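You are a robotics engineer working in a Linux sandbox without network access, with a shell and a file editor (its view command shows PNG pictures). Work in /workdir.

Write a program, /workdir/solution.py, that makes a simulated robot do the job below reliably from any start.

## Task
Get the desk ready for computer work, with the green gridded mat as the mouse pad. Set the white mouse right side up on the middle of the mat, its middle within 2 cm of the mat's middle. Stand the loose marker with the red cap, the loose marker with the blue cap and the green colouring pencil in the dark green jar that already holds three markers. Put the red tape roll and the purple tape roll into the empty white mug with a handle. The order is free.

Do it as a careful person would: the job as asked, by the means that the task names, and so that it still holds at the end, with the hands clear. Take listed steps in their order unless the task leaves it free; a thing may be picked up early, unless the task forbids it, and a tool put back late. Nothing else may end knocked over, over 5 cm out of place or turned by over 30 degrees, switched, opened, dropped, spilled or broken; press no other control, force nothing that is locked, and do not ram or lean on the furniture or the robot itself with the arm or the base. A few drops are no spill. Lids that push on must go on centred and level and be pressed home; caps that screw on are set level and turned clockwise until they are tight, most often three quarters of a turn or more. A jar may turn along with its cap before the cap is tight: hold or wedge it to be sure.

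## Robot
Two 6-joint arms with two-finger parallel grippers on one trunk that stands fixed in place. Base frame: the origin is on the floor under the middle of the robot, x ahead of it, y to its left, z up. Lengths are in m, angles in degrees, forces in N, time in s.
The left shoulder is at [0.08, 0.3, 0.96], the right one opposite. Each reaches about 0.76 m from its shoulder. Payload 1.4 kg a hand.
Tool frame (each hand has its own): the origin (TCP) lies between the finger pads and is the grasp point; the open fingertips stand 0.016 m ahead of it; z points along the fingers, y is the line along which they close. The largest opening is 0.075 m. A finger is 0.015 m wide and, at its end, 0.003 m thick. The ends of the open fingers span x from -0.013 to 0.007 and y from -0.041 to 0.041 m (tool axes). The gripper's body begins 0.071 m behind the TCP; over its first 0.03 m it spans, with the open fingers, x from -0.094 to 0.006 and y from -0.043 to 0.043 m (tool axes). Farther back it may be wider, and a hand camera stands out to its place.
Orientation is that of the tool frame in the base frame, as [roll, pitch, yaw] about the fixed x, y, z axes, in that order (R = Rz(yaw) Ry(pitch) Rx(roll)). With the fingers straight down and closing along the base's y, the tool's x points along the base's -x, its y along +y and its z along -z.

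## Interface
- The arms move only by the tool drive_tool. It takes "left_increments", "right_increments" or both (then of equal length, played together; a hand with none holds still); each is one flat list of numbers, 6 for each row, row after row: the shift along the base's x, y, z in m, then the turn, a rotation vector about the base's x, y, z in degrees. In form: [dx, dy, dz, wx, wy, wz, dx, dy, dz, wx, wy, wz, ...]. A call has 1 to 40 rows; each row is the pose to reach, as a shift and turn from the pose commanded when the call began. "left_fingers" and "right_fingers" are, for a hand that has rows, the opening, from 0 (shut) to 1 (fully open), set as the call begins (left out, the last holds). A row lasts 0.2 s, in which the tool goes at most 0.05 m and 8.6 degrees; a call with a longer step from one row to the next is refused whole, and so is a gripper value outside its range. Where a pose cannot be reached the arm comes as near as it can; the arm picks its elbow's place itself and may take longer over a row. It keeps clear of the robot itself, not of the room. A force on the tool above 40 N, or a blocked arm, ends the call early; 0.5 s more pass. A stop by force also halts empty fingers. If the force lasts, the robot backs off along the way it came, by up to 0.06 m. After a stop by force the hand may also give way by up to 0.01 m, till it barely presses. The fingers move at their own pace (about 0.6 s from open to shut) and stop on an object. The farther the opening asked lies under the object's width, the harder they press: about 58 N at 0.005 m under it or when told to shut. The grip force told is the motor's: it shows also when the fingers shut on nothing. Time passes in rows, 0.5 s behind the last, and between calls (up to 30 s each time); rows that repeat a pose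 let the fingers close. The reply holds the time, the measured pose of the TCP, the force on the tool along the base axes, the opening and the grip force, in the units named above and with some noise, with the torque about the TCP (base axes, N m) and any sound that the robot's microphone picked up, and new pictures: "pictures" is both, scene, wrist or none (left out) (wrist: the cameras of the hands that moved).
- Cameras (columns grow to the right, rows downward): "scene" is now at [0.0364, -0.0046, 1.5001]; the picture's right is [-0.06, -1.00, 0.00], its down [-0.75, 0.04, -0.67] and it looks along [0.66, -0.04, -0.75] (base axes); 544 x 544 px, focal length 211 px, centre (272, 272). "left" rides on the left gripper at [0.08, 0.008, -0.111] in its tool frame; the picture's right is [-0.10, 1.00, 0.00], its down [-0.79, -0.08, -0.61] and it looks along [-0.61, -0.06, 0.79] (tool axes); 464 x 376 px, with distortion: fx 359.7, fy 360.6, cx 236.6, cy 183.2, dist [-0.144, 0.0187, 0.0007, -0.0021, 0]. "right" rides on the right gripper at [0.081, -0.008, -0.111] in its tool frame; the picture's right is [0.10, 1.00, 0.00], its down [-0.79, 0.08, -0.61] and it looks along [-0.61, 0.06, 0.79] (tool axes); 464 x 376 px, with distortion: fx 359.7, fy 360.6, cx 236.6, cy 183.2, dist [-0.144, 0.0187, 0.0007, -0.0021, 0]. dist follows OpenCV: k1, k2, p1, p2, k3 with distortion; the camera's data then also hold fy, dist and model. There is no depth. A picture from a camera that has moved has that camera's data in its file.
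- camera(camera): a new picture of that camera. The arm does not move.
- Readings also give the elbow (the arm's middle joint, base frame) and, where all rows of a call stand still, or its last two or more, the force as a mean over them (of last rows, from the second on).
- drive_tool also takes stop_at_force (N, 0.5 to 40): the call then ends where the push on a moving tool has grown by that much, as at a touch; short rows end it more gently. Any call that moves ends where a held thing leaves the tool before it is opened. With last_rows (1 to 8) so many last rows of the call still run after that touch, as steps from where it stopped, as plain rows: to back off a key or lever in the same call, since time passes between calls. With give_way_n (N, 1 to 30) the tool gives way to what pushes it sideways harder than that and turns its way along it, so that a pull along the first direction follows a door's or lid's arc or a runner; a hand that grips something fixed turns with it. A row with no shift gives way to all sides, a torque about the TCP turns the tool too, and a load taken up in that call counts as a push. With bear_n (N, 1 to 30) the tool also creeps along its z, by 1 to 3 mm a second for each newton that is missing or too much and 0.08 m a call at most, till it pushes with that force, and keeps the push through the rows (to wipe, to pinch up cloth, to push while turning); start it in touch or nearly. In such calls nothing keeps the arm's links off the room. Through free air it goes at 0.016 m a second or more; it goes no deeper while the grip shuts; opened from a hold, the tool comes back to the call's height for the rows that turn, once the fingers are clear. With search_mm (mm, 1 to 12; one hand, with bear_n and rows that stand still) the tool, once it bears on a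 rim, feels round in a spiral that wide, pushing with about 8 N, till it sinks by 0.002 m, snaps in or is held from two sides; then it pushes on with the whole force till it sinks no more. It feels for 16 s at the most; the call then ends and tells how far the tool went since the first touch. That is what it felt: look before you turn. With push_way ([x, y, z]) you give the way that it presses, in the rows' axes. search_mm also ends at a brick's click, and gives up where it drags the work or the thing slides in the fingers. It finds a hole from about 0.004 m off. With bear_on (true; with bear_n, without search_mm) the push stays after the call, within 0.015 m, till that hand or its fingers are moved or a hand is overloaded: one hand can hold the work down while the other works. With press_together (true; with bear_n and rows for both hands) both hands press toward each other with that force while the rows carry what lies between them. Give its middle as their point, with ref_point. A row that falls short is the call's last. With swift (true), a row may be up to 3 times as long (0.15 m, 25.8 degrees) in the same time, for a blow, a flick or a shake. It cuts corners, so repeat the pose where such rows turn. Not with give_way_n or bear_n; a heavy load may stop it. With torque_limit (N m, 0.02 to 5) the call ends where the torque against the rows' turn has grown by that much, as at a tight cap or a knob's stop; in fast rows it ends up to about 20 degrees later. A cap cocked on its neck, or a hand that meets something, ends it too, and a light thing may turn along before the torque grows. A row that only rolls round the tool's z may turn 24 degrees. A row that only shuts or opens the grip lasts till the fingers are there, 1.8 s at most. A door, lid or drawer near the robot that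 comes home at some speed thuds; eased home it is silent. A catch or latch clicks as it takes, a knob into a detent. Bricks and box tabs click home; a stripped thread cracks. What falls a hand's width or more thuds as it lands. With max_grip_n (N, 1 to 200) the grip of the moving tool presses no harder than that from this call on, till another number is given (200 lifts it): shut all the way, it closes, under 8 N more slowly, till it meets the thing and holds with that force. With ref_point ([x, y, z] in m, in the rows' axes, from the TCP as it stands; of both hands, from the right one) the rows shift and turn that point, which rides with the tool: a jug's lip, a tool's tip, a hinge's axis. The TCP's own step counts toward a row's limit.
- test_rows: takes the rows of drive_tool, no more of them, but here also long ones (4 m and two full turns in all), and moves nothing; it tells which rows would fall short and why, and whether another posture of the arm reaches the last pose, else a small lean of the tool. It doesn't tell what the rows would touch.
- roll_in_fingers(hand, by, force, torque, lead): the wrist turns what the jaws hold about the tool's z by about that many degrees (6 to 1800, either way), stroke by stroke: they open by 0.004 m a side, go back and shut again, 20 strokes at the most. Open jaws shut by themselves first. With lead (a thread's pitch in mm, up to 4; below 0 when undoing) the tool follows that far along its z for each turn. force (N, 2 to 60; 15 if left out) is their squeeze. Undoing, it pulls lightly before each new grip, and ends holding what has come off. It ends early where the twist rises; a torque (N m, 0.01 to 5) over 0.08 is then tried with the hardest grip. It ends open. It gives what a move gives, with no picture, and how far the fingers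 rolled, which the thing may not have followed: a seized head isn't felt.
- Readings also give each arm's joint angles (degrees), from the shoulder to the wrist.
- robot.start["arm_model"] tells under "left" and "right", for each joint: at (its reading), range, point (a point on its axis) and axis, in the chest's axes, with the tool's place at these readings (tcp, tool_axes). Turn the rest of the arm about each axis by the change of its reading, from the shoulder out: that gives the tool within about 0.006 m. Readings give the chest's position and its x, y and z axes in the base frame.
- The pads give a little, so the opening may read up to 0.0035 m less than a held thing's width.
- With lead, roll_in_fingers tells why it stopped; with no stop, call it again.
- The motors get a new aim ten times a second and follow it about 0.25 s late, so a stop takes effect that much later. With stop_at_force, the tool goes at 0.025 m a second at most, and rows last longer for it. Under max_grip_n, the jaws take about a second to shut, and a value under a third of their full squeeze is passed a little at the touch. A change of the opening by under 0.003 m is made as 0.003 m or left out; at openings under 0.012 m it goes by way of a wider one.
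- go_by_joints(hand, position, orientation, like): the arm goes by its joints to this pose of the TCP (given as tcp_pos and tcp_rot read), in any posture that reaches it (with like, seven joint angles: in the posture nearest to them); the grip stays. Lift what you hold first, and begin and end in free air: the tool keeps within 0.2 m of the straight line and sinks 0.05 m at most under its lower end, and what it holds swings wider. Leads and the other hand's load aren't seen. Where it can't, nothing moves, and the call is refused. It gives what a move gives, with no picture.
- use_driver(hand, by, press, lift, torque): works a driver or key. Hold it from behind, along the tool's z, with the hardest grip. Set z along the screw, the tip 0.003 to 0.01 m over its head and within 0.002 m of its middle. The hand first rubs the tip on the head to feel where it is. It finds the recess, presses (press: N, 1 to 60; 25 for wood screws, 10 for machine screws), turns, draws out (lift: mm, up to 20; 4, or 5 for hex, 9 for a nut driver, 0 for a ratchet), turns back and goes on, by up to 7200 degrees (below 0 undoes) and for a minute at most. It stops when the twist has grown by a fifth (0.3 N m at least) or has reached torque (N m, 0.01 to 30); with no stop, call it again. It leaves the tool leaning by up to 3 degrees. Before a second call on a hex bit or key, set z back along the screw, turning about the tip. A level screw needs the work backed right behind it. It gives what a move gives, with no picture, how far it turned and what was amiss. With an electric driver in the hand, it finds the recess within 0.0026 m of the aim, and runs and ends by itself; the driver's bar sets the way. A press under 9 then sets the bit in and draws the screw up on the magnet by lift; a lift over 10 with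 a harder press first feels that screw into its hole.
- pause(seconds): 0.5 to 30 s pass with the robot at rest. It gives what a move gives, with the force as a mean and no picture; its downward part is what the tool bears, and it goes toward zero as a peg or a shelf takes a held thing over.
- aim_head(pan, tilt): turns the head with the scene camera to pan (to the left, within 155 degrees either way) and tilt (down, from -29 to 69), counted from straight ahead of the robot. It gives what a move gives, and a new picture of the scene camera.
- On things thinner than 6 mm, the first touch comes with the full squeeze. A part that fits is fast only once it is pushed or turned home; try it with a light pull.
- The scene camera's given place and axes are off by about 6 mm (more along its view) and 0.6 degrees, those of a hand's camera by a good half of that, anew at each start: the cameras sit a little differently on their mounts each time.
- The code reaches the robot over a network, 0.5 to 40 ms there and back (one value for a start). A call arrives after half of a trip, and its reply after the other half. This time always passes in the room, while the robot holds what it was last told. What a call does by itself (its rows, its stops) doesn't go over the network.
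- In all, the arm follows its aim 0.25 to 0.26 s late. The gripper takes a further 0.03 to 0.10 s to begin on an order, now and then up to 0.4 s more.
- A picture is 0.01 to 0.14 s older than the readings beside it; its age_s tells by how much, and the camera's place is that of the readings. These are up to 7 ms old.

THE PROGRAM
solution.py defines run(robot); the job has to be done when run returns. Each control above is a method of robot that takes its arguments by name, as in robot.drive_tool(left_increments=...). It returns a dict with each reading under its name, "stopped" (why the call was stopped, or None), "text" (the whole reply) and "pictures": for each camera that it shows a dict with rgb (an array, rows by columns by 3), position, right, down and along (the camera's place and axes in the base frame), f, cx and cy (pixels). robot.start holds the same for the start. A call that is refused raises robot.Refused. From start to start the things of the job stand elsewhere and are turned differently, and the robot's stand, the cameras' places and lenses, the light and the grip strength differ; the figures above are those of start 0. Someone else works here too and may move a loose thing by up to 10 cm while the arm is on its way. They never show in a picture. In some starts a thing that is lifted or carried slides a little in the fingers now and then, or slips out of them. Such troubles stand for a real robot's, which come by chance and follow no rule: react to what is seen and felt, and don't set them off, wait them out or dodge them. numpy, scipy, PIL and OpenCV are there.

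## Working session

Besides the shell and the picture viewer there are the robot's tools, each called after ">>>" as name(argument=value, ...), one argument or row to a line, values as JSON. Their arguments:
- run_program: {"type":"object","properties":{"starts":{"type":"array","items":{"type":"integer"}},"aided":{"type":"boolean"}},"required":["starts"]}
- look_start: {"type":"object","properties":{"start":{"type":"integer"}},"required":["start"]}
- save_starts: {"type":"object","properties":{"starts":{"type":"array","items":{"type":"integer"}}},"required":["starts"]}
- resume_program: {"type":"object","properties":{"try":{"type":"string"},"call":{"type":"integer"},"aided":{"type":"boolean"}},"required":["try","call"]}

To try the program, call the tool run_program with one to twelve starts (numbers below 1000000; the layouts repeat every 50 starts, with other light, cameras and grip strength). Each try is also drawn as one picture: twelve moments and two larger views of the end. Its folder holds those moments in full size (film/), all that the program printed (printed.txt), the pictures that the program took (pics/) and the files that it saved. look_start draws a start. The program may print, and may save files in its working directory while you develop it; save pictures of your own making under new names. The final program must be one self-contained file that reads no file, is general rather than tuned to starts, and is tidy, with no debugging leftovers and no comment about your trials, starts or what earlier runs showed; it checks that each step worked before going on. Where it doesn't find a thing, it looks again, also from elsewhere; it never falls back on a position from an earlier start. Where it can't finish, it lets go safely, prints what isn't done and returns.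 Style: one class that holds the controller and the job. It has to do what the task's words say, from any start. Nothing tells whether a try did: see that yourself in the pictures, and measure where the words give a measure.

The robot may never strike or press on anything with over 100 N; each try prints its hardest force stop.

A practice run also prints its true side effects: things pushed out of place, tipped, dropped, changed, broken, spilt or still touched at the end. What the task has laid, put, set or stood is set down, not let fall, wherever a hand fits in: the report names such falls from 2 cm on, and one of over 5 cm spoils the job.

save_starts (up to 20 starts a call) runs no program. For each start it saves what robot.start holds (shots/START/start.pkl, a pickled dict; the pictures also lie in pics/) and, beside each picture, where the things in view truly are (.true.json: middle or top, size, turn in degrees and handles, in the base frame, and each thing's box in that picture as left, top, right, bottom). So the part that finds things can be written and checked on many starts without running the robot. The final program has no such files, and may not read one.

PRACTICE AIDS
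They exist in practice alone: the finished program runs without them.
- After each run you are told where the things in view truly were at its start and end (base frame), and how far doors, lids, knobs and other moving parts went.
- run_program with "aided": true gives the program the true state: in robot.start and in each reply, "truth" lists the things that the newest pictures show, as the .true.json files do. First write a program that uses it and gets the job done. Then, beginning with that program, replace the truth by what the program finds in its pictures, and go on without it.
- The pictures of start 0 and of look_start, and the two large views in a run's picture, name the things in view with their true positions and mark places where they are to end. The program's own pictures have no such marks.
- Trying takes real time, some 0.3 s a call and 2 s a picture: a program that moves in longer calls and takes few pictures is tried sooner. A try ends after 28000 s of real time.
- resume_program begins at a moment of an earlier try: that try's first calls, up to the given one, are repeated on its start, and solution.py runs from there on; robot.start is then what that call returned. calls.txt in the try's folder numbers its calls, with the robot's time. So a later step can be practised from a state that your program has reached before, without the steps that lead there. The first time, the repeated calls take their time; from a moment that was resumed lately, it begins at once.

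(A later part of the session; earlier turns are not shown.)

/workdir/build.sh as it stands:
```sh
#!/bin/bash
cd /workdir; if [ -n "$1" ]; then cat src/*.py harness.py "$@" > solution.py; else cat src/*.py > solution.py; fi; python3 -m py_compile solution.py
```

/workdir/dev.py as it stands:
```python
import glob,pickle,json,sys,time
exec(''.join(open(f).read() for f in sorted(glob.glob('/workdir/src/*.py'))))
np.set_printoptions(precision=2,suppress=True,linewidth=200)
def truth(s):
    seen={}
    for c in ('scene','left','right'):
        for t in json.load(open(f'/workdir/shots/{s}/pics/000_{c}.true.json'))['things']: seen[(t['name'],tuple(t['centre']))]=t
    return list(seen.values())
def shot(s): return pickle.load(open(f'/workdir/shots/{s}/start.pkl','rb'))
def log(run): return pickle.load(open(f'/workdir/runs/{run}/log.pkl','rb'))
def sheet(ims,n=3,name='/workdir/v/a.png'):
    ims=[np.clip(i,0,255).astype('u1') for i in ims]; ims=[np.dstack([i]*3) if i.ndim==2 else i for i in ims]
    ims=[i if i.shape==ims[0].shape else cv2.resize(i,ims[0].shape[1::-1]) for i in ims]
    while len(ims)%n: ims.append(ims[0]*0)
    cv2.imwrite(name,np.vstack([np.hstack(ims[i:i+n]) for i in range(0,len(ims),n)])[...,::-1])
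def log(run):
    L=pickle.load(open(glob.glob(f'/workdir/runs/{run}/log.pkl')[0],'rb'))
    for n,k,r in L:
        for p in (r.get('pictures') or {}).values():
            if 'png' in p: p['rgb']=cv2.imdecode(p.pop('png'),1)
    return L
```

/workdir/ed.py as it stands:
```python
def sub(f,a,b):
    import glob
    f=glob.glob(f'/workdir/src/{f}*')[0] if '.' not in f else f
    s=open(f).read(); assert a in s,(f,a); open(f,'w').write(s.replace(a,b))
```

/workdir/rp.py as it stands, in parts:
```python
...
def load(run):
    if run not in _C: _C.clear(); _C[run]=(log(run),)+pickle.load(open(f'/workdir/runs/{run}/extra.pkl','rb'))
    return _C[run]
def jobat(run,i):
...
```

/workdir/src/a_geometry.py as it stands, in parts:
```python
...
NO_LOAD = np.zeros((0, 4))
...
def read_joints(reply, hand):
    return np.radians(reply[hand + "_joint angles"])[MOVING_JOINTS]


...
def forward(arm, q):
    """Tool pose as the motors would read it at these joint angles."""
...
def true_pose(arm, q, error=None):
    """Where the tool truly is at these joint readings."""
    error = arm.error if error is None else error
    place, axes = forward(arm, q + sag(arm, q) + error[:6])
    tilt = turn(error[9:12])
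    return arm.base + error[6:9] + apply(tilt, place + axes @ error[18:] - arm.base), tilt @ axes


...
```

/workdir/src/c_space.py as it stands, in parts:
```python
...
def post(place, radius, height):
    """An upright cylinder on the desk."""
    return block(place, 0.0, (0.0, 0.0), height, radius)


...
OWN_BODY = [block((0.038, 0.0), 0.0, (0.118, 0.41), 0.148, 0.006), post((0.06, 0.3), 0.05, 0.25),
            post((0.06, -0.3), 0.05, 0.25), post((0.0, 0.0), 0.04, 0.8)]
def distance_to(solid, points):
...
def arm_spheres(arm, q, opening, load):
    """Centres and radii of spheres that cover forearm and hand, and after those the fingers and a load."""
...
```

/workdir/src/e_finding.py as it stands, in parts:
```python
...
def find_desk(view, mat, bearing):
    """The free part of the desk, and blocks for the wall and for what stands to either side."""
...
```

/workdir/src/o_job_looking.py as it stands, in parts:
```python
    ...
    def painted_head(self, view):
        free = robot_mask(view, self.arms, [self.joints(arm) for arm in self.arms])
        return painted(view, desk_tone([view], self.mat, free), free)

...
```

```bash
cd /workdir; cat > ed8.py <<'E'
from ed import sub
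sub('e_','np.arange(-60, 60, 0.5)','np.arange(-45, 45, 0.5)')
sub('n_','''        self.furniture = find_desk(self.painted_head(view), self.mat, self.bearing)[1]
''','''        # Until the desk has been surveyed, the arms keep off the wall and above all that may stand on it.
        _, (wall, *_) = find_desk(self.painted_head(view), self.mat, self.bearing)
        self.furniture = [wall, post(self.mat, 1.0, 0.19)]
''')
E
python3 ed8.py; sed -i 's/above all that may stand on it\./well above the desk./; s/Until the desk has been surveyed, the arms keep off the wall and well above the desk/Until the first survey, the arms keep off the wall and well above the desk/' src/n_job_calibration.py; sed -n 1,35p src/n_job_calibration.py; ./build.sh empty.py; cat summ.sh
```

```text
    # ---- calibration

    def calibrate(self):
        for arm in self.arms:
            self.travel(arm, [self.folded(arm, arm.sign * self.joints(arm)[0])])
        self.calibrate_head()
        self.survey(self.loose)
        for arm in self.arms:
            if not any(self.calibrate_arm(arm, seed) for seed in range(3)):
                raise RuntimeError(f"the {arm.hand} hand's camera cannot make out the mat's grid")

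    def calibrate_head(self):
        for offset in np.radians([0, 45, -45, 90, -90]):
            view = self.head_view(self.bearing + offset, np.radians(50))
            self.mat = find_mat(view)
            if self.mat is not None:
                break
            self.attempt(self.park_both)
        else:
            raise RuntimeError("the mat is nowhere to be seen")
        self.bearing = heading(self.mat)
        # Until the first survey, the arms keep off the wall and well above the desk.
        _, (wall, *_) = find_desk(self.painted_head(view), self.mat, self.bearing)
        self.furniture = [wall, post(self.mat, 1.0, 0.19)]
        self.attempt(self.park_both)
        views = [self.head_view(self.bearing + pan, tilt)
                 for pan, tilt in np.radians([[0, 68], [40, 55], [-40, 55], [-25, 30], [25, 30], [0, 28]])]
        found = find_mat(views[0])
        self.mat, self.head_error = fit_mat(views, self.mat if found is None else found)
        head = views[-1]
        before_desk = np.arctan2(head.place[2] - DESK, length((self.mat - head.place)[:2]) - 0.22)
        self.tilt = before_desk - np.arctan(head.centre[1] / head.focus[1])

    def calibration_poses(self, arm, solids, seed):
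        """Postures from which the hand camera sees the mat, chosen to tell the most about the arm."""
#!/bin/bash
# short digest of runs
for r in "$@"; do echo "== $r $(tail -1 runs/$r/printed.txt) $(tail -1 runs/$r/dbg.txt)"; grep -h "TROUBLE\|MAT MOVED\|path None 0.01\|Traceback\|Error" runs/$r/dbg.txt | cut -c1-190; grep -h " plan " runs/$r/dbg.txt | awk '{for(i=1;i<=NF;i++) if($i=="cost") printf "%s:%s%s%s ", substr($(i-3),1,3), substr($(i-1),1,1), ($(i+3)=="None"?"":">" substr($(i+3),1,1)), $(i+1)} END{print ""}'; grep -A1 "lined up" runs/$r/dbg.txt | grep "lower left" | sed 's/.*lower left \[\([^]]*\)\].*/\1/' | awk '{printf "%s ",$3} END{print "left"}'; grep -h "within" runs/$r/dbg.txt | awk '{printf "%s ",$NF} END{print "within"}'; done
```

>>> run_program(
  starts=[86,89],
  aided=true,
)

```text
start 86: the program ran to its end; ended at 474 s after 241 calls; force stops 0; side effects: none; picture: runs/024_start86/film.png
truly, at the start (base frame, m): wireless mouse middle [0.287, 0.156, 0.766], turned -40.0 degrees; craft mat middle [0.453, 0.085, 0.751], turned 135.0 degrees; paint marker middle [0.537, -0.141, 0.756], turned 135.0 degrees; marker jar middle [0.518, 0.235, 0.8], turned 14.0 degrees; paint marker middle [0.58, -0.136, 0.756], turned -43.0 degrees; colouring pencil middle [0.604, -0.061, 0.753], turned -38.0 degrees; washi tape roll middle [0.474, -0.021, 0.759], turned 135.0 degrees; blank mug middle [0.63, 0.02, 0.797], turned 135.0 degrees; washi tape roll middle [0.414, 0.283, 0.757], turned -127.0 degrees; paint marker middle [0.506, 0.246, 0.824], turned 14.0 degrees; paint marker middle [0.513, 0.219, 0.824], turned 14.0 degrees; paint marker middle [0.533, 0.239, 0.824], turned 14.0 degrees; keyboard delete key middle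 [0.247, 0.296, 0.763], slid to -0.0 (shut 0.0, open 0.002); laptop stand middle [0.273, 0.457, 0.826], turned -45.0 degrees; keyboard enter key middle [0.21, 0.267, 0.763], slid to -0.0 (shut 0.0, open 0.002); keyboard zero key middle [0.205, 0.338, 0.763], slid to -0.0 (shut 0.0, open 0.002)
truly, at the end (base frame, m): wireless mouse middle [0.451, 0.083, 0.768], turned -47.0 degrees; craft mat middle [0.453, 0.085, 0.751], turned 135.0 degrees; paint marker middle [0.526, 0.252, 0.823], turned 52.0 degrees; marker jar middle [0.518, 0.235, 0.8], turned 14.0 degrees; paint marker middle [0.514, 0.245, 0.822], turned -109.0 degrees; colouring pencil middle [0.499, 0.218, 0.833], turned -38.0 degrees; blank mug middle [0.63, 0.02, 0.797], turned 135.0 degrees; washi tape roll middle [0.657, 0.004, 0.787], turned 153.0 degrees; laptop stand middle [0.273, 0.457, 0.826], turned -45.0 degrees; mint desk organiser middle [0.156, 0.643, 0.859], turned 45.0 degrees; phone middle [0.272, 0.456, 0.754], turned 49.0 degrees; keyboard nine key middle [0.186, 0.357, 0.763], slid to -0.0 (shut 0.0, open 0.002); keyboard zero key middle [0.205, 0.338, 0.763], slid to -0.0 (shut 0.0, open 0.002); keyboard o key middle [0.175, 0.335, 0.763], slid to -0.0 (shut 0.0, open 0.002); wireless keyboard middle [0.115, 0.362, 0.755], turned -45.0 degrees; keyboard p key middle [0.194, 0.316, 0.763], slid to -0.0 (shut 0.0, open 0.002)
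truly, parts that move: keyboard delete key slides from 0 (shut) to 2 (open) mm: -0 at the start, -0 to -0 on the way, -0 at the end; keyboard enter key slides from 0 (shut) to 2 (open) mm: -0 at the start, -0 to -0 on the way, -0 at the end; keyboard zero key slides from 0 (shut) to 2 (open) mm: -0 at the start, -0 to -0 on the way, -0 at the end; printer copy key slides from 0 (shut) to 2 (open) mm: -0 at the start, -0 to -0 on the way, -0 at the end; printer ink door turns from 0 (shut) to 70 (open) degrees: 0 at the start, 0 to 0 on the way, 0 at the end; printer test page key slides from 0 (shut) to 2 (open) mm: -0 at the start, -0 to -0 on the way, -0 at the end; keyboard one key slides from 0 (shut) to 2 (open) mm: -0 at the start, -0 to -0 on the way, -0 at the end; keyboard p key slides from 0 (shut) to 2 (open) mm: -0 at the start, -0 to -0 on the way, -0 at the end
The desk is ready.

start 89: the program ran to its end; ended at 865 s after 362 calls; force stops 1, the hardest at 40 N; side effects: none; picture: runs/024_start89/film.png
truly, at the start (base frame, m): wireless mouse middle [0.179, 0.528, 0.766], turned -40.0 degrees; craft mat middle [0.276, 0.332, 0.751], turned 135.0 degrees; paint marker middle [0.361, 0.106, 0.756], turned 135.0 degrees; marker jar middle [0.368, 0.496, 0.8], turned -30.0 degrees; paint marker middle [0.396, 0.141, 0.756], turned 135.0 degrees; colouring pencil middle [0.431, 0.177, 0.753], turned 135.0 degrees; washi tape roll middle [0.297, 0.226, 0.759], turned 135.0 degrees; blank mug middle [0.454, 0.268, 0.797], turned 135.0 degrees; washi tape roll middle [0.313, 0.573, 0.757], turned 91.0 degrees; keyboard delete key middle [0.07, 0.544, 0.763], slid to -0.0 (shut 0.0, open 0.002); keyboard enter key middle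 [0.033, 0.514, 0.763], slid to -0.0 (shut 0.0, open 0.002); keyboard zero key middle [0.028, 0.586, 0.763], slid to -0.0 (shut 0.0, open 0.002); keyboard p key middle [0.017, 0.564, 0.763], slid to -0.0 (shut 0.0, open 0.002); paint marker middle [0.354, 0.488, 0.824], turned -29.0 degrees; keyboard nine key middle [0.009, 0.605, 0.763], slid to -0.0 (shut 0.0, open 0.002); keyboard o key middle [-0.002, 0.582, 0.763], slid to -0.0 (shut 0.0, open 0.002)
truly, at the end (base frame, m): wireless mouse middle [0.281, 0.329, 0.768], turned -41.0 degrees; craft mat middle [0.276, 0.334, 0.751], turned 135.0 degrees; paint marker middle [0.36, 0.49, 0.824], turned -147.0 degrees; marker jar middle [0.368, 0.496, 0.8], turned -30.0 degrees; paint marker middle [0.357, 0.504, 0.824], turned 85.0 degrees; colouring pencil middle [0.345, 0.505, 0.833], turned -87.0 degrees; blank mug middle [0.454, 0.268, 0.797], turned 135.0 degrees; keyboard x key middle [-0.155, 0.669, 0.763], slid to -0.0 (shut 0.0, open 0.002); keyboard c key middle [-0.136, 0.65, 0.763], slid to -0.0 (shut 0.0, open 0.002); keyboard space key middle [-0.117, 0.598, 0.763], slid to -0.0 (shut 0.0, open 0.002); wireless keyboard middle [-0.062, 0.61, 0.755], turned -45.0 degrees; sticky note block middle [-0.021, 0.891, 0.98], turned 57.0 degrees; mint desk organiser middle [-0.021, 0.891, 0.859], turned 45.0 degrees; word block sign middle [-0.308, 1.057, 0.815], turned 37.0 degrees; paint marker middle [-0.079, 0.981, 0.824], turned 45.0 degrees; pencil cup middle [-0.091, 0.97, 0.798], turned 45.0 degrees
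truly, parts that move: keyboard delete key slides from 0 (shut) to 2 (open) mm: -0 at the start, -0 to -0 on the way, -0 at the end; keyboard enter key slides from 0 (shut) to 2 (open) mm: -0 at the start, -0 to -0 on the way, -0 at the end; keyboard zero key slides from 0 (shut) to 2 (open) mm: -0 at the start, -0 to -0 on the way, -0 at the end; keyboard p key slides from 0 (shut) to 2 (open) mm: -0 at the start, -0 to -0 on the way, -0 at the end; keyboard nine key slides from 0 (shut) to 2 (open) mm: -0 at the start, -0 to -0 on the way, -0 at the end; keyboard o key slides from 0 (shut) to 2 (open) mm: -0 at the start, -0 to -0 on the way, -0 at the end; printer ink door turns from 0 (shut) to 70 (open) degrees: 0 at the start, 0 to 0 on the way, 0 at the end; printer copy key slides from 0 (shut) to 2 (open) mm: -0 at the start, -0 to -0 on the way, -0 at the end
Trouble: the left arm fell short of a pose.
Trouble: the left arm fell short of a pose.
Trouble: the left arm fell short of a pose.
Trouble: there is no way to take hold of the white mouse.
Trouble: there is no way to take hold of the white mouse.
Trouble: there is no way to take hold of the white mouse.
Trouble: the left arm fell short of a pose.
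Trouble: stopped in row 4 (left hand): the held thing left the tool; the commanded pose is now the measured one.
Trouble: stopped in row 1 (left hand): the force on the tool passed its limit at 40 N (the readings are from after the stop); the commanded pose is now the measured one.
The desk is ready.
```

```bash
cd /workdir; ./summ.sh 024_start86 024_start89; cat runs/024_start89/dbg.txt | cut -c1-200
```

```text
== 024_start86 The desk is ready. [241] end t= 473.7
tap:l37.0 tap:l14.5 red:r0.2 blu:r0.0 gre:r1.5 whi:r0.1 
0 -1 21 16 1 left
0.00 8.57 0.70 5.36 1.11 1.73 within
== 024_start89 The desk is ready. [362] end t= 864.7
[147] TROUBLE the left arm fell short of a pose ['put_away', 'pick', 'slide', 'travel', 'drive']
[155] TROUBLE the left arm fell short of a pose ['put_away', 'pick', 'slide', 'travel', 'drive']
[163] TROUBLE the left arm fell short of a pose ['put_away', 'pick', 'slide', 'travel', 'drive']
[276] TROUBLE there is no way to take hold of the white mouse ['put_away', 'reach_for', 'plan']
[277] TROUBLE there is no way to take hold of the white mouse ['put_away', 'reach_for', 'plan']
[278] TROUBLE there is no way to take hold of the white mouse ['put_away', 'reach_for', 'plan']
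[280] TROUBLE the left arm fell short of a pose ['put_away', 'reach_for', 'move', 'travel', 'drive']
[294] TROUBLE stopped in row 4 (left hand): the held thing left the tool; the commanded pose is now the measured one ['put_away', 'pick', 'slide', 'travel', 'drive']
[308] TROUBLE stopped in row 1 (left hand): the force on the tool passed its limit at 40 N (the readings are from after the stop); the commanded pose is now the measured one ['drive']
tap:l6.3 tap:l4.9 red:l>l13.8 red:l12.7 red:l12.7 red:l12.9 blu:l>l4.7 blu:l0.6 gre:l>l5.3 gre:l>l5.8 gre:l0.6 red:l13.0 red:l10.0 red:l9.7 whi:l6.2 
2 0 6 -1 left
0.51 2.30 1.78 0.10 2.12 5.78 within
[3] desk [[287, -262, 667, 344], [321, 344, 446, 744]] 44.4
[11] mat [276 332] 135.0 [ 0.004 -0.003  0.006 -0.003  0.001 -0.004]
[11] survey t= 21.7
[12] desk [[290, -273, 666, 317], [470, 310, 666, 617]] 44.9
[12]    desk white mug 0.85 [467 254] 0 err [ 0 -1  0]
[12]    desk rk green jar 0.93 [369 497] 0 err [1 1 0]
[12]    desk candle 0.52 [471 400] 0 
[12]    desk ed tape roll 1.15 [298 227] 0 err [ 1  1 -2]
[12]    desk le tape roll 1.15 [313 573] 0 err [0 0 0]
[12]    desk  the red cap 1.18 [361 106] 135 err [0 0 0]
[12]    desk the blue cap 1.13 [397 141] 135 err [1 0 0]
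[12]    desk green pencil 1.16 [425 182] 135 err [-6  5  0]
[12]    desk white mouse 1.12 [181 530] 47 err [2 2 0]
[30] fit left 8 [ 0.1 -0.4  0.5  1.   0.3 -2. ] hand [ 0.4 -0.2 -4.9] resid [1.1 1.2 0.3 0.6 0.5 1.4 1.2 0.7]
[48] fit right 8 [ 0.  -0.8  0.1 -2.4 -0.2 -1.1] hand [ 0.2 -0.4 -0.2] resid [1.6 0.8 1.9 0.5 1.5 0.7 0.3 0.8]
[50]    near rk green jar 0.57 shift [-1  0  0] 0.0deg err [0 0 0]
[52]    near white mug 0.85 shift [ 0 -1  0] 0.0deg err [ 0 -2  0]
[52] survey t= 124.8
[54]  plan red tape roll left cost 6.3 relay None 3s z [ 0.14  0.4  -0.91]
[56]    near ed tape roll 1.02 shift [ 1 -1  0] 0.0deg err [1 0 0]
[63]   grip 0.000 -> 0.0112 [283 227 773] [-1.3, 0.1, 6.3]
[67]    near ed tape roll 0.87 shift [ 0 -5 -1] 2.4deg err [-2 -4 -3]
[67]    near white mug 0.67 shift [1 1 0] 0.0deg err [ 1 -1  0]
[71]   lined up cost 7.0 [476 258 813] [ 0.14 -0.27 -0.95] hold [ -3 -19  17] err [0 0 1]
[79]   lower left [-1  1  2] [-1.2, 0.0, 3.7]
[80]   grip 0.019 -> 0.0176 [475 257 815] [-1.2, 0.6, 3.0]
[82]    within red tape roll 0.51
[82] survey t= 183.7
[85]  plan purple tape roll left cost 4.9 relay None 1s z [ 0.35  0.61 -0.71]
[85]    path 3 0.025 3.1s
[88]    near le tape roll 0.74 shift [1 5 0] 0.0deg err [1 5 0]
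[95]   grip 0.000 -> 0.0061 [304 590 781] [-0.7, -2.3, 7.0]
[97]    path None 0.025 3.8s
[103]    near le tape roll 0.63 shift [  0 -15  -2] 5.0deg err [-1  2  1]
[103]    near white mug 0.44 shift [-1  0  0] 0.0deg err [ 0 -1  0]
[105]   lined up cost 1.0 [475 251 820] [ 0.12 -0.51 -0.85] hold [  9 -19  21] err [0 1 0]
[113]   lower left [-1  0  0] [1.0, 0.8, 1.4]
[114]   grip 0.019 -> 0.0192 [473 250 819] [-1.7, 0.8, 2.0]
[116]    within purple tape roll 2.30
[116] survey t= 273.8
[119]  plan marker with the red cap left cost 13.8 relay left 1s z [ 0.02 -0.1  -0.99]
[122]    near  the red cap 0.93 shift [-2 -1  0] 0.5deg err [-2 -1  0]
[126]   grip 0.000 -> 0.0125 [342 126 771] [1.0, 1.0, 5.2]
[137]   lower left [-2  0  2] [0.2, 0.4, 6.1]
[138]   grip 0.025 -> 0.0256 [298 355 773] [0.9, 0.6, 0.0]
[140] survey t= 328.8
[142]  plan marker with the red cap left cost 12.7 relay None 1s z [ 0.17  0.43 -0.89]
[145]    near  the red cap 1.26 shift [-2 -3  0] 2.0deg err [-2 -3  0]
[146]   reply: None ["left hand out of reach, approached as far as the arm can: row 1 (row 1: the arm would meet the robot's body; short by 0.018 m and 2.0 degrees)"]
[147]   reply: None ["left hand out of reach, approached as far as the arm can: row 1 (row 1: the arm would meet the robot's body; short by 0.013 m and 1.0 degrees)"]
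[147] TROUBLE the left arm fell short of a pose ['put_away', 'pick', 'slide', 'travel', 'drive']
[147] survey t= 353.6
[150]  plan marker with the red cap left cost 12.7 relay None 1s z [ 0.17  0.43 -0.89]
[153]    near  the red cap 1.29 shift [-1 -4  0] 1.4deg err [-2 -4  0]
[154]   reply: None ["left hand out of reach, approached as far as the arm can: row 1 (row 1: the arm would meet the robot's body; short by 0.018 m and 1.0 degrees)"]
[155]   reply: None ["left hand out of reach, approached as far as the arm can: row 1 (row 1: the arm would meet the robot's body; short by 0.012 m and 1.0 degrees)"]
[155] TROUBLE the left arm fell short of a pose ['put_away', 'pick', 'slide', 'travel', 'drive']
[155] survey t= 382.4
[158]  plan marker with the red cap left cost 12.9 relay None 1s z [ 0.17  0.43 -0.89]
[161]    near  the red cap 1.28 shift [-2 -2  0] 2.3deg err [-2 -2  0]
[162]   reply: None ["left hand out of reach, approached as far as the arm can: row 1 (row 1: the arm would meet the robot's body; short by 0.021 m and 2.0 degrees)"]
[163]   reply: None ["left hand out of reach, approached as far as the arm can: row 1 (row 1: the arm would meet the robot's body; short by 0.013 m and 1.0 degrees)"]
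[163] TROUBLE the left arm fell short of a pose ['put_away', 'pick', 'slide', 'travel', 'drive']
[163] survey t= 412.5
[166]  plan marker with the blue cap left cost 4.7 relay left 1s z [ 0.  0. -1.]
[169]    near the blue cap 1.02 shift [-1 -1  0] 0.1deg err [ 0 -1  0]
[175]   grip 0.000 -> 0.0125 [377 159 770] [-1.2, 0.6, 4.5]
[183]   lower left [-2  1  2] [-2.9, -0.1, 7.4]
[184]   grip 0.025 -> 0.0256 [264 247 773] [-0.8, -0.2, 0.9]
[186] survey t= 463.2
[188]  plan marker with the blue cap left cost 0.6 relay None 0s z [-0.22  0.13 -0.97]
[191]    near the blue cap 0.72 shift [ 3 -5  0] 0.4deg err [ 1 -2  0]
[198]   grip 0.000 -> 0.0128 [341 203 772] [-0.9, 0.3, 3.9]
[204]   lined up cost 0.5 [335 491 881] [ 0.95  0.17 -0.26] hold [53  0 29] err [-1  0  0]
[214]   lower left [1 3 6] [-1.3, 0.2, 5.2]
[215]   grip 0.019 -> 0.0195 [337 493 887] [0.3, 0.6, -1.5]
[218]    near rk green jar 0.52 shift [-1  0  0] 0.0deg err [0 0 0]
[218]    within marker with the blue cap 1.78
[218] survey t= 530.5
[220]  plan green pencil left cost 5.3 relay left 1s z [ 0.18 -0.18 -0.97]
[223]    near green pencil 0.73 shift [ 4 -6  0] 0.0deg err [-1 -1  0]
[223]  plan green pencil left cost 5.8 relay left 1s z [ 0.24 -0.24 -0.94]
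[225]    near green pencil 0.75 shift [-1  2  0] 0.3deg err [-2  2  0]
[229]   grip 0.000 -> 0.0058 [458 148 771] [-2.7, 0.5, 4.2]
[239]   lower left [1 0 2] [-3.2, -0.3, 4.8]
[240]   grip 0.020 -> 0.0198 [344 255 774] [-0.6, 0.1, 0.7]
[242] survey t= 582.4
[244]  plan green pencil left cost 0.6 relay None 0s z [ 0.07  0.25 -0.97]
[246]    near green pencil 0.91 shift [-2 -3  0] 0.8deg err [0 5 0]
[253]   grip 0.000 -> 0.0061 [341 232 774] [-2.9, 1.9, 7.4]
[258]   lined up cost 0.5 [327 489 900] [ 0.95  0.17 -0.26] hold [62  0 36] err [0 1 1]
[268]   lower left [-1  0 -1] [-2.1, 0.1, 3.6]
[269]   grip 0.014 -> 0.0141 [326 488 896] [-1.2, -0.4, 0.2]
[272]    near rk green jar 0.55 shift [0 1 0] 0.0deg err [-1  1  0]
[272]    within green pencil 0.10
[274]    near rk green jar 0.73 shift [1 0 0] 0.0deg err [0 1 0]
[274]    within green pencil 2.12
[274] survey t= 648.0
[276] TROUBLE there is no way to take hold of the white mouse ['put_away', 'reach_for', 'plan']
[276] survey t= 659.3
[277] TROUBLE there is no way to take hold of the white mouse ['put_away', 'reach_for', 'plan']
[277] survey t= 665.5
[278] TROUBLE there is no way to take hold of the white mouse ['put_away', 'reach_for', 'plan']
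[278] survey t= 672.0
[279]  plan marker with the red cap left cost 13.0 relay None 1s z [ 0.17  0.43 -0.89]
[280]   reply: None ["left hand out of reach, approached as far as the arm can: row 38 (row 38: the arm would meet the robot's body; short by 0.013 m and 6.0 degrees)"]
[280] TROUBLE the left arm fell short of a pose ['put_away', 'reach_for', 'move', 'travel', 'drive']
[280] survey t= 690.2
[283]  plan marker with the red cap left cost 10.0 relay None 1s z [ 0.1   0.38 -0.92]
[286]    near  the red cap 1.28 shift [-2 -2  0] 1.2deg err [-2 -2  0]
[293]   grip 0.000 -> 0.0109 [278 328 775] [-6.8, -8.9, 21.4]
[294]   reply: stopped in row 4 (left hand): the held thing left the tool; the commanded pose is now the measured one ['stopped in row 4 (left hand): the held thing left the tool; the commanded pose i
[294] TROUBLE stopped in row 4 (left hand): the held thing left the tool; the commanded pose is now the measured one ['put_away', 'pick', 'slide', 'travel', 'drive']
[295]   grip 0.025 -> 0.025 [277 331 796] [0.0, -0.7, 0.2]
[295] survey t= 727.4
[298]    desk  the red cap 1.31 [318 378] -135 err [-1 -1 -2]
[298]  plan marker with the red cap left cost 9.7 relay None 1s z [ 0.1   0.38 -0.92]
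[301]    near  the red cap 1.31 shift [-1 -1  0] 1.7deg err [-2 -2  0]
[308]   reply: stopped in row 1 (left hand): the force on the tool passed its limit at 40 N (the readings are from after the stop); the commanded pose is now the measured one ['stops so far: 1, the ha
[308] TROUBLE stopped in row 1 (left hand): the force on the tool passed its limit at 40 N (the readings are from after the stop); the commanded pose is now the measured one ['drive']
[309]   reply: None ['stops so far: 1, the hardest at 40 N']
[309]   grip 0.000 -> 0.0112 [278 333 778] [-0.3, -1.8, 2.5]
[310]   reply: None ['stops so far: 1, the hardest at 40 N']
[311]   reply: None ['stops so far: 1, the hardest at 40 N']
[312]   reply: None ['stops so far: 1, the hardest at 40 N']
[313]   reply: None ['stops so far: 1, the hardest at 40 N']
[314]   reply: None ['stops so far: 1, the hardest at 40 N']
[315]   reply: None ['stops so far: 1, the hardest at 40 N']
[316]   reply: None ['stops so far: 1, the hardest at 40 N']
[317]   reply: None ['stops so far: 1, the hardest at 40 N']
[317]    near  the red cap 1.17 shift [-2  0 -5] 3.0deg err [ 0 -3 -1]
[317]    near rk green jar 0.73 shift [-1  0  0] 0.0deg err [-1  1  0]
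[318]   reply: None ['stops so far: 1, the hardest at 40 N']
[319]   reply: None ['stops so far: 1, the hardest at 40 N']
[320]   reply: None ['stops so far: 1, the hardest at 40 N']
[321]   reply: None ['stops so far: 1, the hardest at 40 N']
[321]   lined up cost 0.7 [330 490 885] [ 0.92  0.17 -0.34] hold [52  0 41] err [ 6 -7 -4]
[322]   reply: None ['stops so far: 1, the hardest at 40 N']
[323]   reply: None ['stops so far: 1, the hardest at 40 N']
[324]   reply: None ['stops so far: 1, the hardest at 40 N']
[325]   reply: None ['stops so far: 1, the hardest at 40 N']
[326]   reply: None ['stops so far: 1, the hardest at 40 N']
[327]   reply: None ['stops so far: 1, the hardest at 40 N']
[328]   reply: None ['stops so far: 1, the hardest at 40 N']
[329]   reply: None ['stops so far: 1, the hardest at 40 N']
[330]   reply: None ['stops so far: 1, the hardest at 40 N']
[331]   reply: None ['stops so far: 1, the hardest at 40 N']
[331]   lower left [ 5 -1  3] [-2.4, -3.2, 4.3]
[332]   reply: None ['stops so far: 1, the hardest at 40 N']
[332]   grip 0.019 -> 0.0198 [335 488 889] [0.9, -0.8, -0.9]
[333]   reply: None ['stops so far: 1, the hardest at 40 N']
[334]   reply: None ['stops so far: 1, the hardest at 40 N']
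[334]    within marker with the red cap 5.78
[334] survey t= 803.2
[335]   reply: None ['stops so far: 1, the hardest at 40 N']
[336]   reply: None ['stops so far: 1, the hardest at 40 N']
[337]   reply: None ['stops so far: 1, the hardest at 40 N']
[337]  plan white mouse left cost 6.2 relay None 0s z [-0.07  0.18 -0.98]
[338]   reply: None ['stops so far: 1, the hardest at 40 N']
[339]   reply: None ['stops so far: 1, the hardest at 40 N']
[339]    near white mouse 0.90 shift [ 0 -1  0] 0.6deg err [1 2 0]
[340]   reply: None ['stops so far: 1, the hardest at 40 N']
[341]   reply: None ['stops so far: 1, the hardest at 40 N']
[342]   reply: None ['stops so far: 1, the hardest at 40 N']
[343]   reply: None ['stops so far: 1, the hardest at 40 N']
[344]   reply: None ['stops so far: 1, the hardest at 40 N']
[345]   reply: None ['stops so far: 1, the hardest at 40 N']
[345]   grip 0.000 -> 0.0563 [190 519 775] [0.8, -0.2, 10.2]
[346]   reply: None ['stops so far: 1, the hardest at 40 N']
[347]   reply: None ['stops so far: 1, the hardest at 40 N']
[348]   reply: None ['stops so far: 1, the hardest at 40 N']
[349]   reply: None ['stops so far: 1, the hardest at 40 N']
[350]   reply: None ['stops so far: 1, the hardest at 40 N']
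[351]   reply: None ['stops so far: 1, the hardest at 40 N']
[352]   reply: None ['stops so far: 1, the hardest at 40 N']
[353]   reply: None ['stops so far: 1, the hardest at 40 N']
[354]   reply: None ['stops so far: 1, the hardest at 40 N']
[355]   reply: None ['stops so far: 1, the hardest at 40 N']
[355]   lower left [ 6 -3  1] [0.2, -1.1, 1.1]
[356]   reply: None ['stops so far: 1, the hardest at 40 N']
[356]   grip 0.075 -> 0.0749 [279 329 780] [0.1, -0.4, 2.5]
[357]   reply: None ['stops so far: 1, the hardest at 40 N']
[358]   reply: None ['stops so far: 1, the hardest at 40 N']
[359]   reply: None ['stops so far: 1, the hardest at 40 N']
[359]    near white mouse 1.00 shift [ 6 -3  0] 5.6deg err [1 0 0]
[359] survey t= 851.2
[360]   reply: None ['stops so far: 1, the hardest at 40 N']
[361]   reply: None ['stops so far: 1, the hardest at 40 N']
[362]   reply: None ['stops so far: 1, the hardest at 40 N']
[362] end t= 864.7
```

View /workdir/runs/024_start86/film.png

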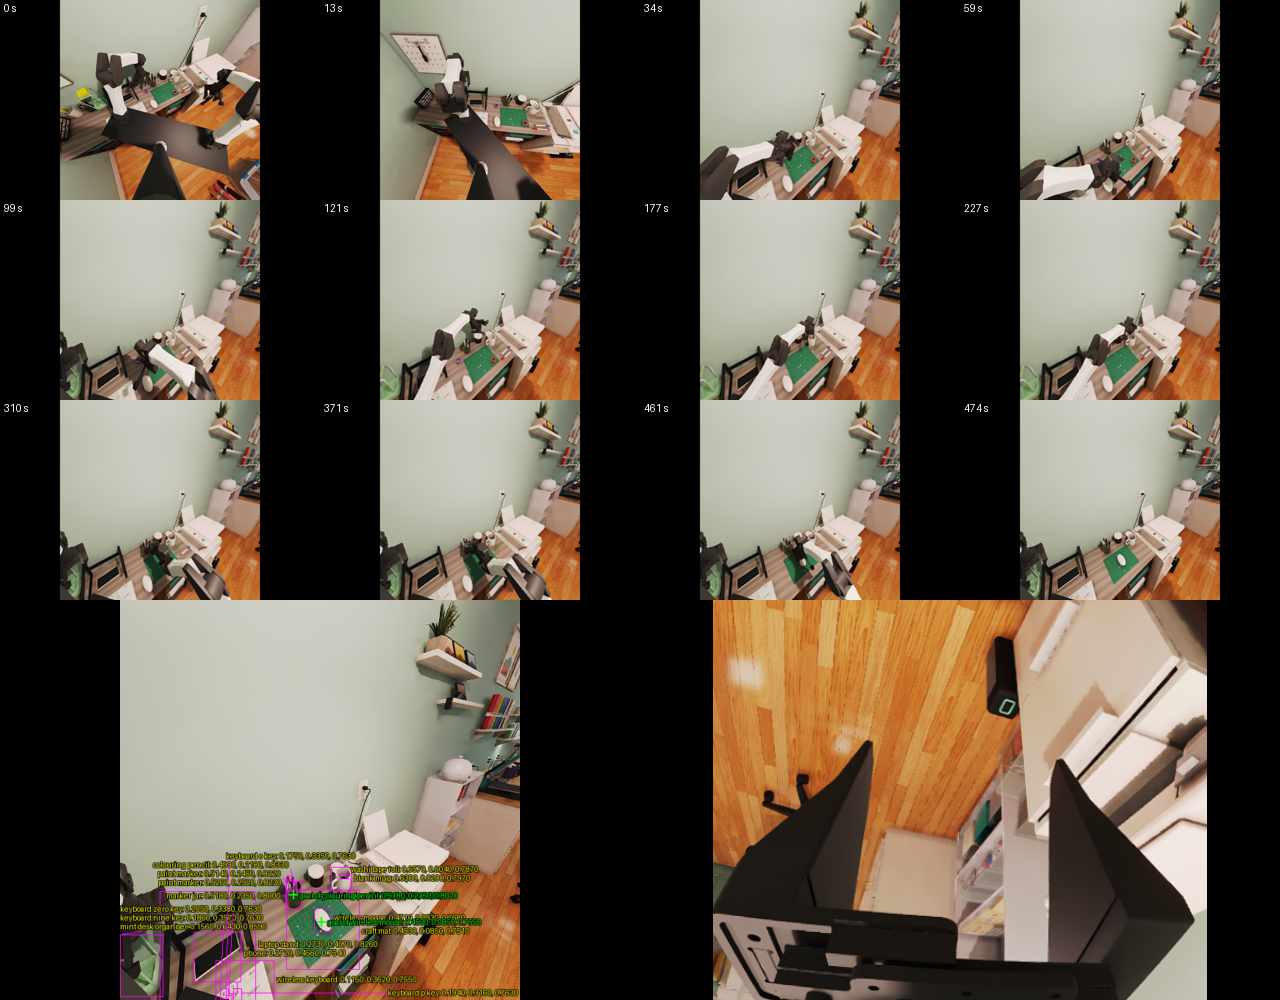

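```bash
cd /workdir; cat rp.py; grep -n "plan\|lined\|lower\|grip" runs/024_start86/dbg.txt | head -14 | cut -c1-170; ./summ.sh 018_start209 018_start259 018_start309 016_start109 016_start159 2>&1 | cut -c1-200; grep -l "meet the robot" runs/*/dbg.txt
```

```text
from dev import *
_C={}
def load(run):
    if run not in _C: _C.clear(); _C[run]=(log(run),)+pickle.load(open(f'/workdir/runs/{run}/extra.pkl','rb'))
    return _C[run]
def jobat(run,i):
    L,V,S=load(run); j=DeskJob(Record(start=L[0][2] if 'arm_model' in L[0][2] and len(L[0][2].get('pictures') or {})==3 else shot(0))); cur={}
    for n,k,o in L[:i+1]: cur={**cur,**o}
    j.reply=cur; pl,ax,b=V[i]; d=pickle.loads(b); ref=j.standing+j.loose; vars(j).update(d)
    for t,r in zip(j.standing+j.loose,ref): t.shape=r.shape; t.colours=r.colours
    for a in j.arms:
        a.lens.rgb=np.zeros((376,464,3),'f4'); a.error=np.r_[a.error,np.zeros(len(ERROR_SPREAD)-len(a.error))]
        if a.hold: a.hold.shape=min([t.shape for t in ref],key=lambda s:abs(s.radius-a.hold.shape.radius))
    c,p=list(L[i][2]['pictures'].items())[0]; v=changed(make_view(p),place=pl,axes=ax)
    if c=='scene': f=robot_mask(v,j.arms,[j.joints(a) for a in j.arms]); v=painted(v,desk_tone([v],j.mat,f),f) if j.mat is not None else v; a=None
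    else: a=j.arms[c=='right']; v=painted(v,a.tone,finger_mask(a,j.width(a))) if a.tone is not None else v
    return j,v,a
def zoom(v,centre,z,things,size=460,img=None):
    c=project(v,centre); M=np.array([[z,0,size/2-z*c[0]],[0,z,size/2-z*c[1]]]); im=cv2.warpAffine(np.float32(v.rgb if img is None else img),M,(size,size),flags=cv2.INTER_CUBIC).clip(0,255).astype('u1')
    for t,col in zip(things,[(255,255,0),(0,255,255),(255,0,255),(255,128,0)]):
        pts=edges_of(t.shape,((v.place-t.place)@t.axes)[None])[0][0]@t.axes.T+t.place
        for p in project(v,pts)*z+M[:,2]: cv2.circle(im,tuple(np.round(p*4).clip(-9999,9999).astype(int).tolist()),5,col,-1,cv2.LINE_AA,2)
    return im
def heldof(j,a,t):
    p,R=j.pose(a); return changed(t,place=p+R@a.hold.place,axes=R@a.hold.axes)
19:[56]  plan red tape roll left cost 37.0 relay None 7s z [-0.21 -0.37 -0.91]
21:[62]   grip 0.000 -> 0.0108 [461  -9 772] [-2.2, 2.2, 2.3]
24:[67]   lined up cost 37.7 [631  -3 834] [ 0.62 -0.31 -0.72] hold [-3 19 17] err [1 1 0]
25:[74]   lower left [0 0 0] [2.1, -2.2, 1.6]
26:[75]   grip 0.019 -> 0.0184 [631  -3 835] [-6.5, 2.2, 0.7]
32:[81]  plan purple tape roll left cost 14.5 relay None 6s z [ 0.47  0.17 -0.87]
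34:[90]   grip 0.000 -> 0.0112 [401 296 770] [-2.2, -0.1, 2.6]
39:[106]   lined up cost 15.7 [646  23 837] [ 0.67 -0.25 -0.69] hold [ -3 -19  18] err [ 1 -2 -1]
40:[113]   lower left [-1 -1 -1] [-0.7, 1.2, 1.5]
41:[114]   grip 0.019 -> 0.0187 [647  21 835] [-5.2, 3.0, 0.7]
45:[118]  plan marker with the red cap right cost 0.2 relay None 0s z [ 0.06 -0.06 -1.  ]
47:[126]   grip 0.000 -> 0.0122 [ 494 -101  770] [-2.6, -2.8, 3.8]
50:[136]   lined up cost 0.0 [494 208 881] [ 0.65  0.76 -0.07] hold [58  0 19] err [0 0 1]
51:[144]   lower left [ 1  3 21] [-3.0, -2.8, 3.1]
== 018_start209 Not done: marker with the red cap. [337] end t= 787.1
[126] TROUBLE stopped in row 3 (left hand): the held thing left the tool; the commanded pose is now the measured one ['put_away', 'pick', 'slide', 'travel', 'drive']
[143] TROUBLE the marker with the red cap is nowhere to be seen ['put_away', 'seek']
[160] TROUBLE the marker with the red cap is nowhere to be seen ['put_away', 'seek']
[300] TROUBLE the marker with the red cap is nowhere to be seen ['put_away', 'seek']
[317] TROUBLE the marker with the red cap is nowhere to be seen ['put_away', 'seek']
[334] TROUBLE the marker with the red cap is nowhere to be seen ['put_away', 'seek']
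tap:l6.3 tap:l6.2 tap:l6.8 red:l0.8 blu:l>l6.4 blu:l1.0 gre:l>l28.9 gre:l>l28.9 gre:l3.9 whi:l9.0 
3 1 22 13 left
0.24 7.73 2.53 2.00 0.64 within
== 018_start259 The desk is ready. [318] end t= 702.5
tap:l6.3 tap:l5.9 tap:l9.0 red:l0.8 blu:l>l6.7 blu:l>l7.3 blu:l4.0 gre:l>l29.5 gre:l>l29.4 gre:l>l29.4 gre:l>l6.7 gre:l2.1 whi:l8.6 
1 1 6 24 2 10 left
0.73 0.64 2.08 2.80 1.97 within
== 018_start309 The desk is ready. [355] end t= 791.8
[125] TROUBLE stopped in row 6 (left hand): the held thing left the tool; the commanded pose is now the measured one ['put_away', 'put_in', 'line_up', 'move', 'travel', 'drive']
[137] TROUBLE there is no room for the marker with the red cap on the mat ['put_away', 'lay']
tap:l6.3 tap:l5.9 tap:l8.1 red:l0.8 red:l>l22.8 red:l>l19.8 red:l13.0 blu:l>l4.8 blu:l1.2 gre:l>l28.5 gre:l>l28.6 gre:l>l29.3 gre:l22.9 whi:l9.5 
1 0 2 7 1 left
0.95 3.35 5.60 1.84 1.25 within
== 016_start109 The desk is ready. [292] end t= 680.4
[58] TROUBLE the red tape roll is not where it was seen ['put_away', 'reach_for', 'measure']
[64] TROUBLE the red tape roll is not where it was seen ['put_away', 'reach_for', 'measure']
tap:l6.3 tap:l6.3 tap:l6.3 tap:l6.0 tap:l7.2 red:l0.8 red:l1.2 blu:l>l6.3 blu:l2.4 gre:l>l27.6 gre:l>l8.9 gre:l3.5 whi:l9.2 
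4 -1 23 4 9 12 left
1.71 3.25 2.19 5.15 0.08 2.50 within
== 016_start159 The desk is ready. [309] end t= 716.1
[58] TROUBLE the red tape roll is not where it was seen ['put_away', 'reach_for', 'measure']
[225] TROUBLE the green pencil is not where it was seen ['put_away', 'reach_for', 'measure']
tap:l6.3 tap:l6.3 tap:l5.9 red:l0.8 blu:l>l4.7 blu:l>l7.6 blu:l2.5 gre:l>l29.3 gre:l>l30.3 gre:l>l19.4 gre:l10.9 whi:l8.6 
3 4 24 1 6 0 left
0.89 3.87 1.41 5.24 0.00 0.90 within
runs/008_start9/dbg.txt
runs/011_start9/dbg.txt
runs/024_start89/dbg.txt
```

```bash
cd /workdir; cat > k4.py <<'E'
from rp import *
run='024_start89'
L,V,S=load(run)
j,v,a=jobat(run,145)
def show(i):
    r=L[i][2]; q=read_joints(r,'left')
    for name,(p,R) in (('true',true_pose(a,q)),('read',forward(a,q))): pass
    e=a.error; out=[]
    for err in (e,0*e):
        a.error=err
        c,rad=arm_spheres(a,q,0.025,NO_LOAD)
        g=np.array([distance_to(s,c)-rad for s in OWN_BODY]); k=np.unravel_index(g.argmin(),g.shape)
        out+=[(round(g.min()*1000),int(k[0]),int(k[1]),(c[k[1]]*1000).round())]
    a.error=e
    print(i,np.degrees(q).round(),out,[l[:150] for l in r['text'].split('\n') if 'reach' in l])
for i in (145,146,147,153,154,155,162,163,280,286,289,292,293,308): show(i)
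E
python3 k4.py; grep -h -B1 -A1 "meet the robot" runs/011_start9/dbg.txt | cut -c1-220 | head
```

```text
145 [  26.   -3.  158.   26.  117. -110.] [(1, 0, 5, array([184., 265., 861.])), (-2, 0, 5, array([181., 265., 856.]))] []
146 [  26.   -3.  158.   26.  117. -110.] [(1, 0, 5, array([184., 265., 861.])), (-2, 0, 5, array([181., 265., 856.]))] ["left hand out of reach, approached as far as the arm can: row 1 (row 1: the arm would meet the robot's body; short by 0.018 m and 2.0 degrees)"]
147 [  26.   -3.  158.   26.  117. -110.] [(1, 0, 5, array([184., 265., 861.])), (-2, 0, 5, array([181., 265., 856.]))] ["left hand out of reach, approached as far as the arm can: row 1 (row 1: the arm would meet the robot's body; short by 0.013 m and 1.0 degrees)"]
153 [  26.   -3.  159.   24.  117. -110.] [(2, 0, 5, array([185., 265., 859.])), (-1, 0, 5, array([182., 265., 854.]))] []
154 [  26.   -3.  159.   24.  117. -110.] [(2, 0, 5, array([185., 266., 857.])), (-1, 0, 5, array([182., 266., 852.]))] ["left hand out of reach, approached as far as the arm can: row 1 (row 1: the arm would meet the robot's body; short by 0.018 m and 1.0 degrees)"]
155 [  26.   -3.  159.   24.  117. -110.] [(2, 0, 5, array([185., 266., 857.])), (-1, 0, 5, array([182., 266., 852.]))] ["left hand out of reach, approached as far as the arm can: row 1 (row 1: the arm would meet the robot's body; short by 0.012 m and 1.0 degrees)"]
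162 [  26.   -3.  158.   26.  117. -110.] [(2, 0, 5, array([185., 265., 861.])), (-1, 0, 5, array([182., 266., 856.]))] ["left hand out of reach, approached as far as the arm can: row 1 (row 1: the arm would meet the robot's body; short by 0.021 m and 2.0 degrees)"]
163 [  26.   -3.  158.   26.  117. -110.] [(2, 0, 5, array([185., 265., 861.])), (-1, 0, 5, array([182., 266., 856.]))] ["left hand out of reach, approached as far as the arm can: row 1 (row 1: the arm would meet the robot's body; short by 0.013 m and 1.0 degrees)"]
280 [  18.   -3.  155.   27.  116. -106.] [(21, 0, 5, array([204., 275., 867.])), (18, 0, 5, array([201., 276., 862.]))] ["left hand out of reach, approached as far as the arm can: row 38 (row 38: the arm would meet the robot's body; short by 0.013 m and 6.0 degrees)"]
286 [  21.   -4.  155.   29.  113. -114.] [(8, 0, 5, array([191., 269., 869.])), (5, 0, 5, array([188., 270., 864.]))] []
289 [  20.   10.  158.   13.  113. -114.] [(14, 0, 5, array([197., 269., 827.])), (11, 0, 5, array([194., 270., 822.]))] []
292 [  22.   14.  159.    9.  115. -113.] [(8, 0, 5, array([191., 272., 815.])), (5, 0, 5, array([188., 273., 809.]))] []
293 [  22.   15.  159.    8.  115. -114.] [(12, 0, 5, array([195., 271., 814.])), (9, 0, 5, array([192., 272., 808.]))] []
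308 [  21.   15.  158.   10.  116. -113.] [(13, 0, 5, array([196., 273., 816.])), (9, 0, 5, array([192., 274., 810.]))] []
[414]   reply: None ['stops so far: 1, the hardest at 40 N']
[415]   reply: None ["left hand out of reach, approached as far as the arm can: row 3 (row 3: the arm would meet the robot's body; short by 0.004 m and 0.0 degrees)", 'stops so far: 1, the hardest at 40 N']
[416]   reply: None ['stops so far: 1, the hardest at 40 N']
--
[426]   reply: None ['stops so far: 1, the hardest at 40 N']
[427]   reply: None ["left hand out of reach, approached as far as the arm can: row 2 (row 2: the arm would meet the robot's body; short by 0.007 m and 0.0 degrees)", 'stops so far: 1, the hardest at 40 N']
[428]   reply: None ['stops so far: 1, the hardest at 40 N']
```

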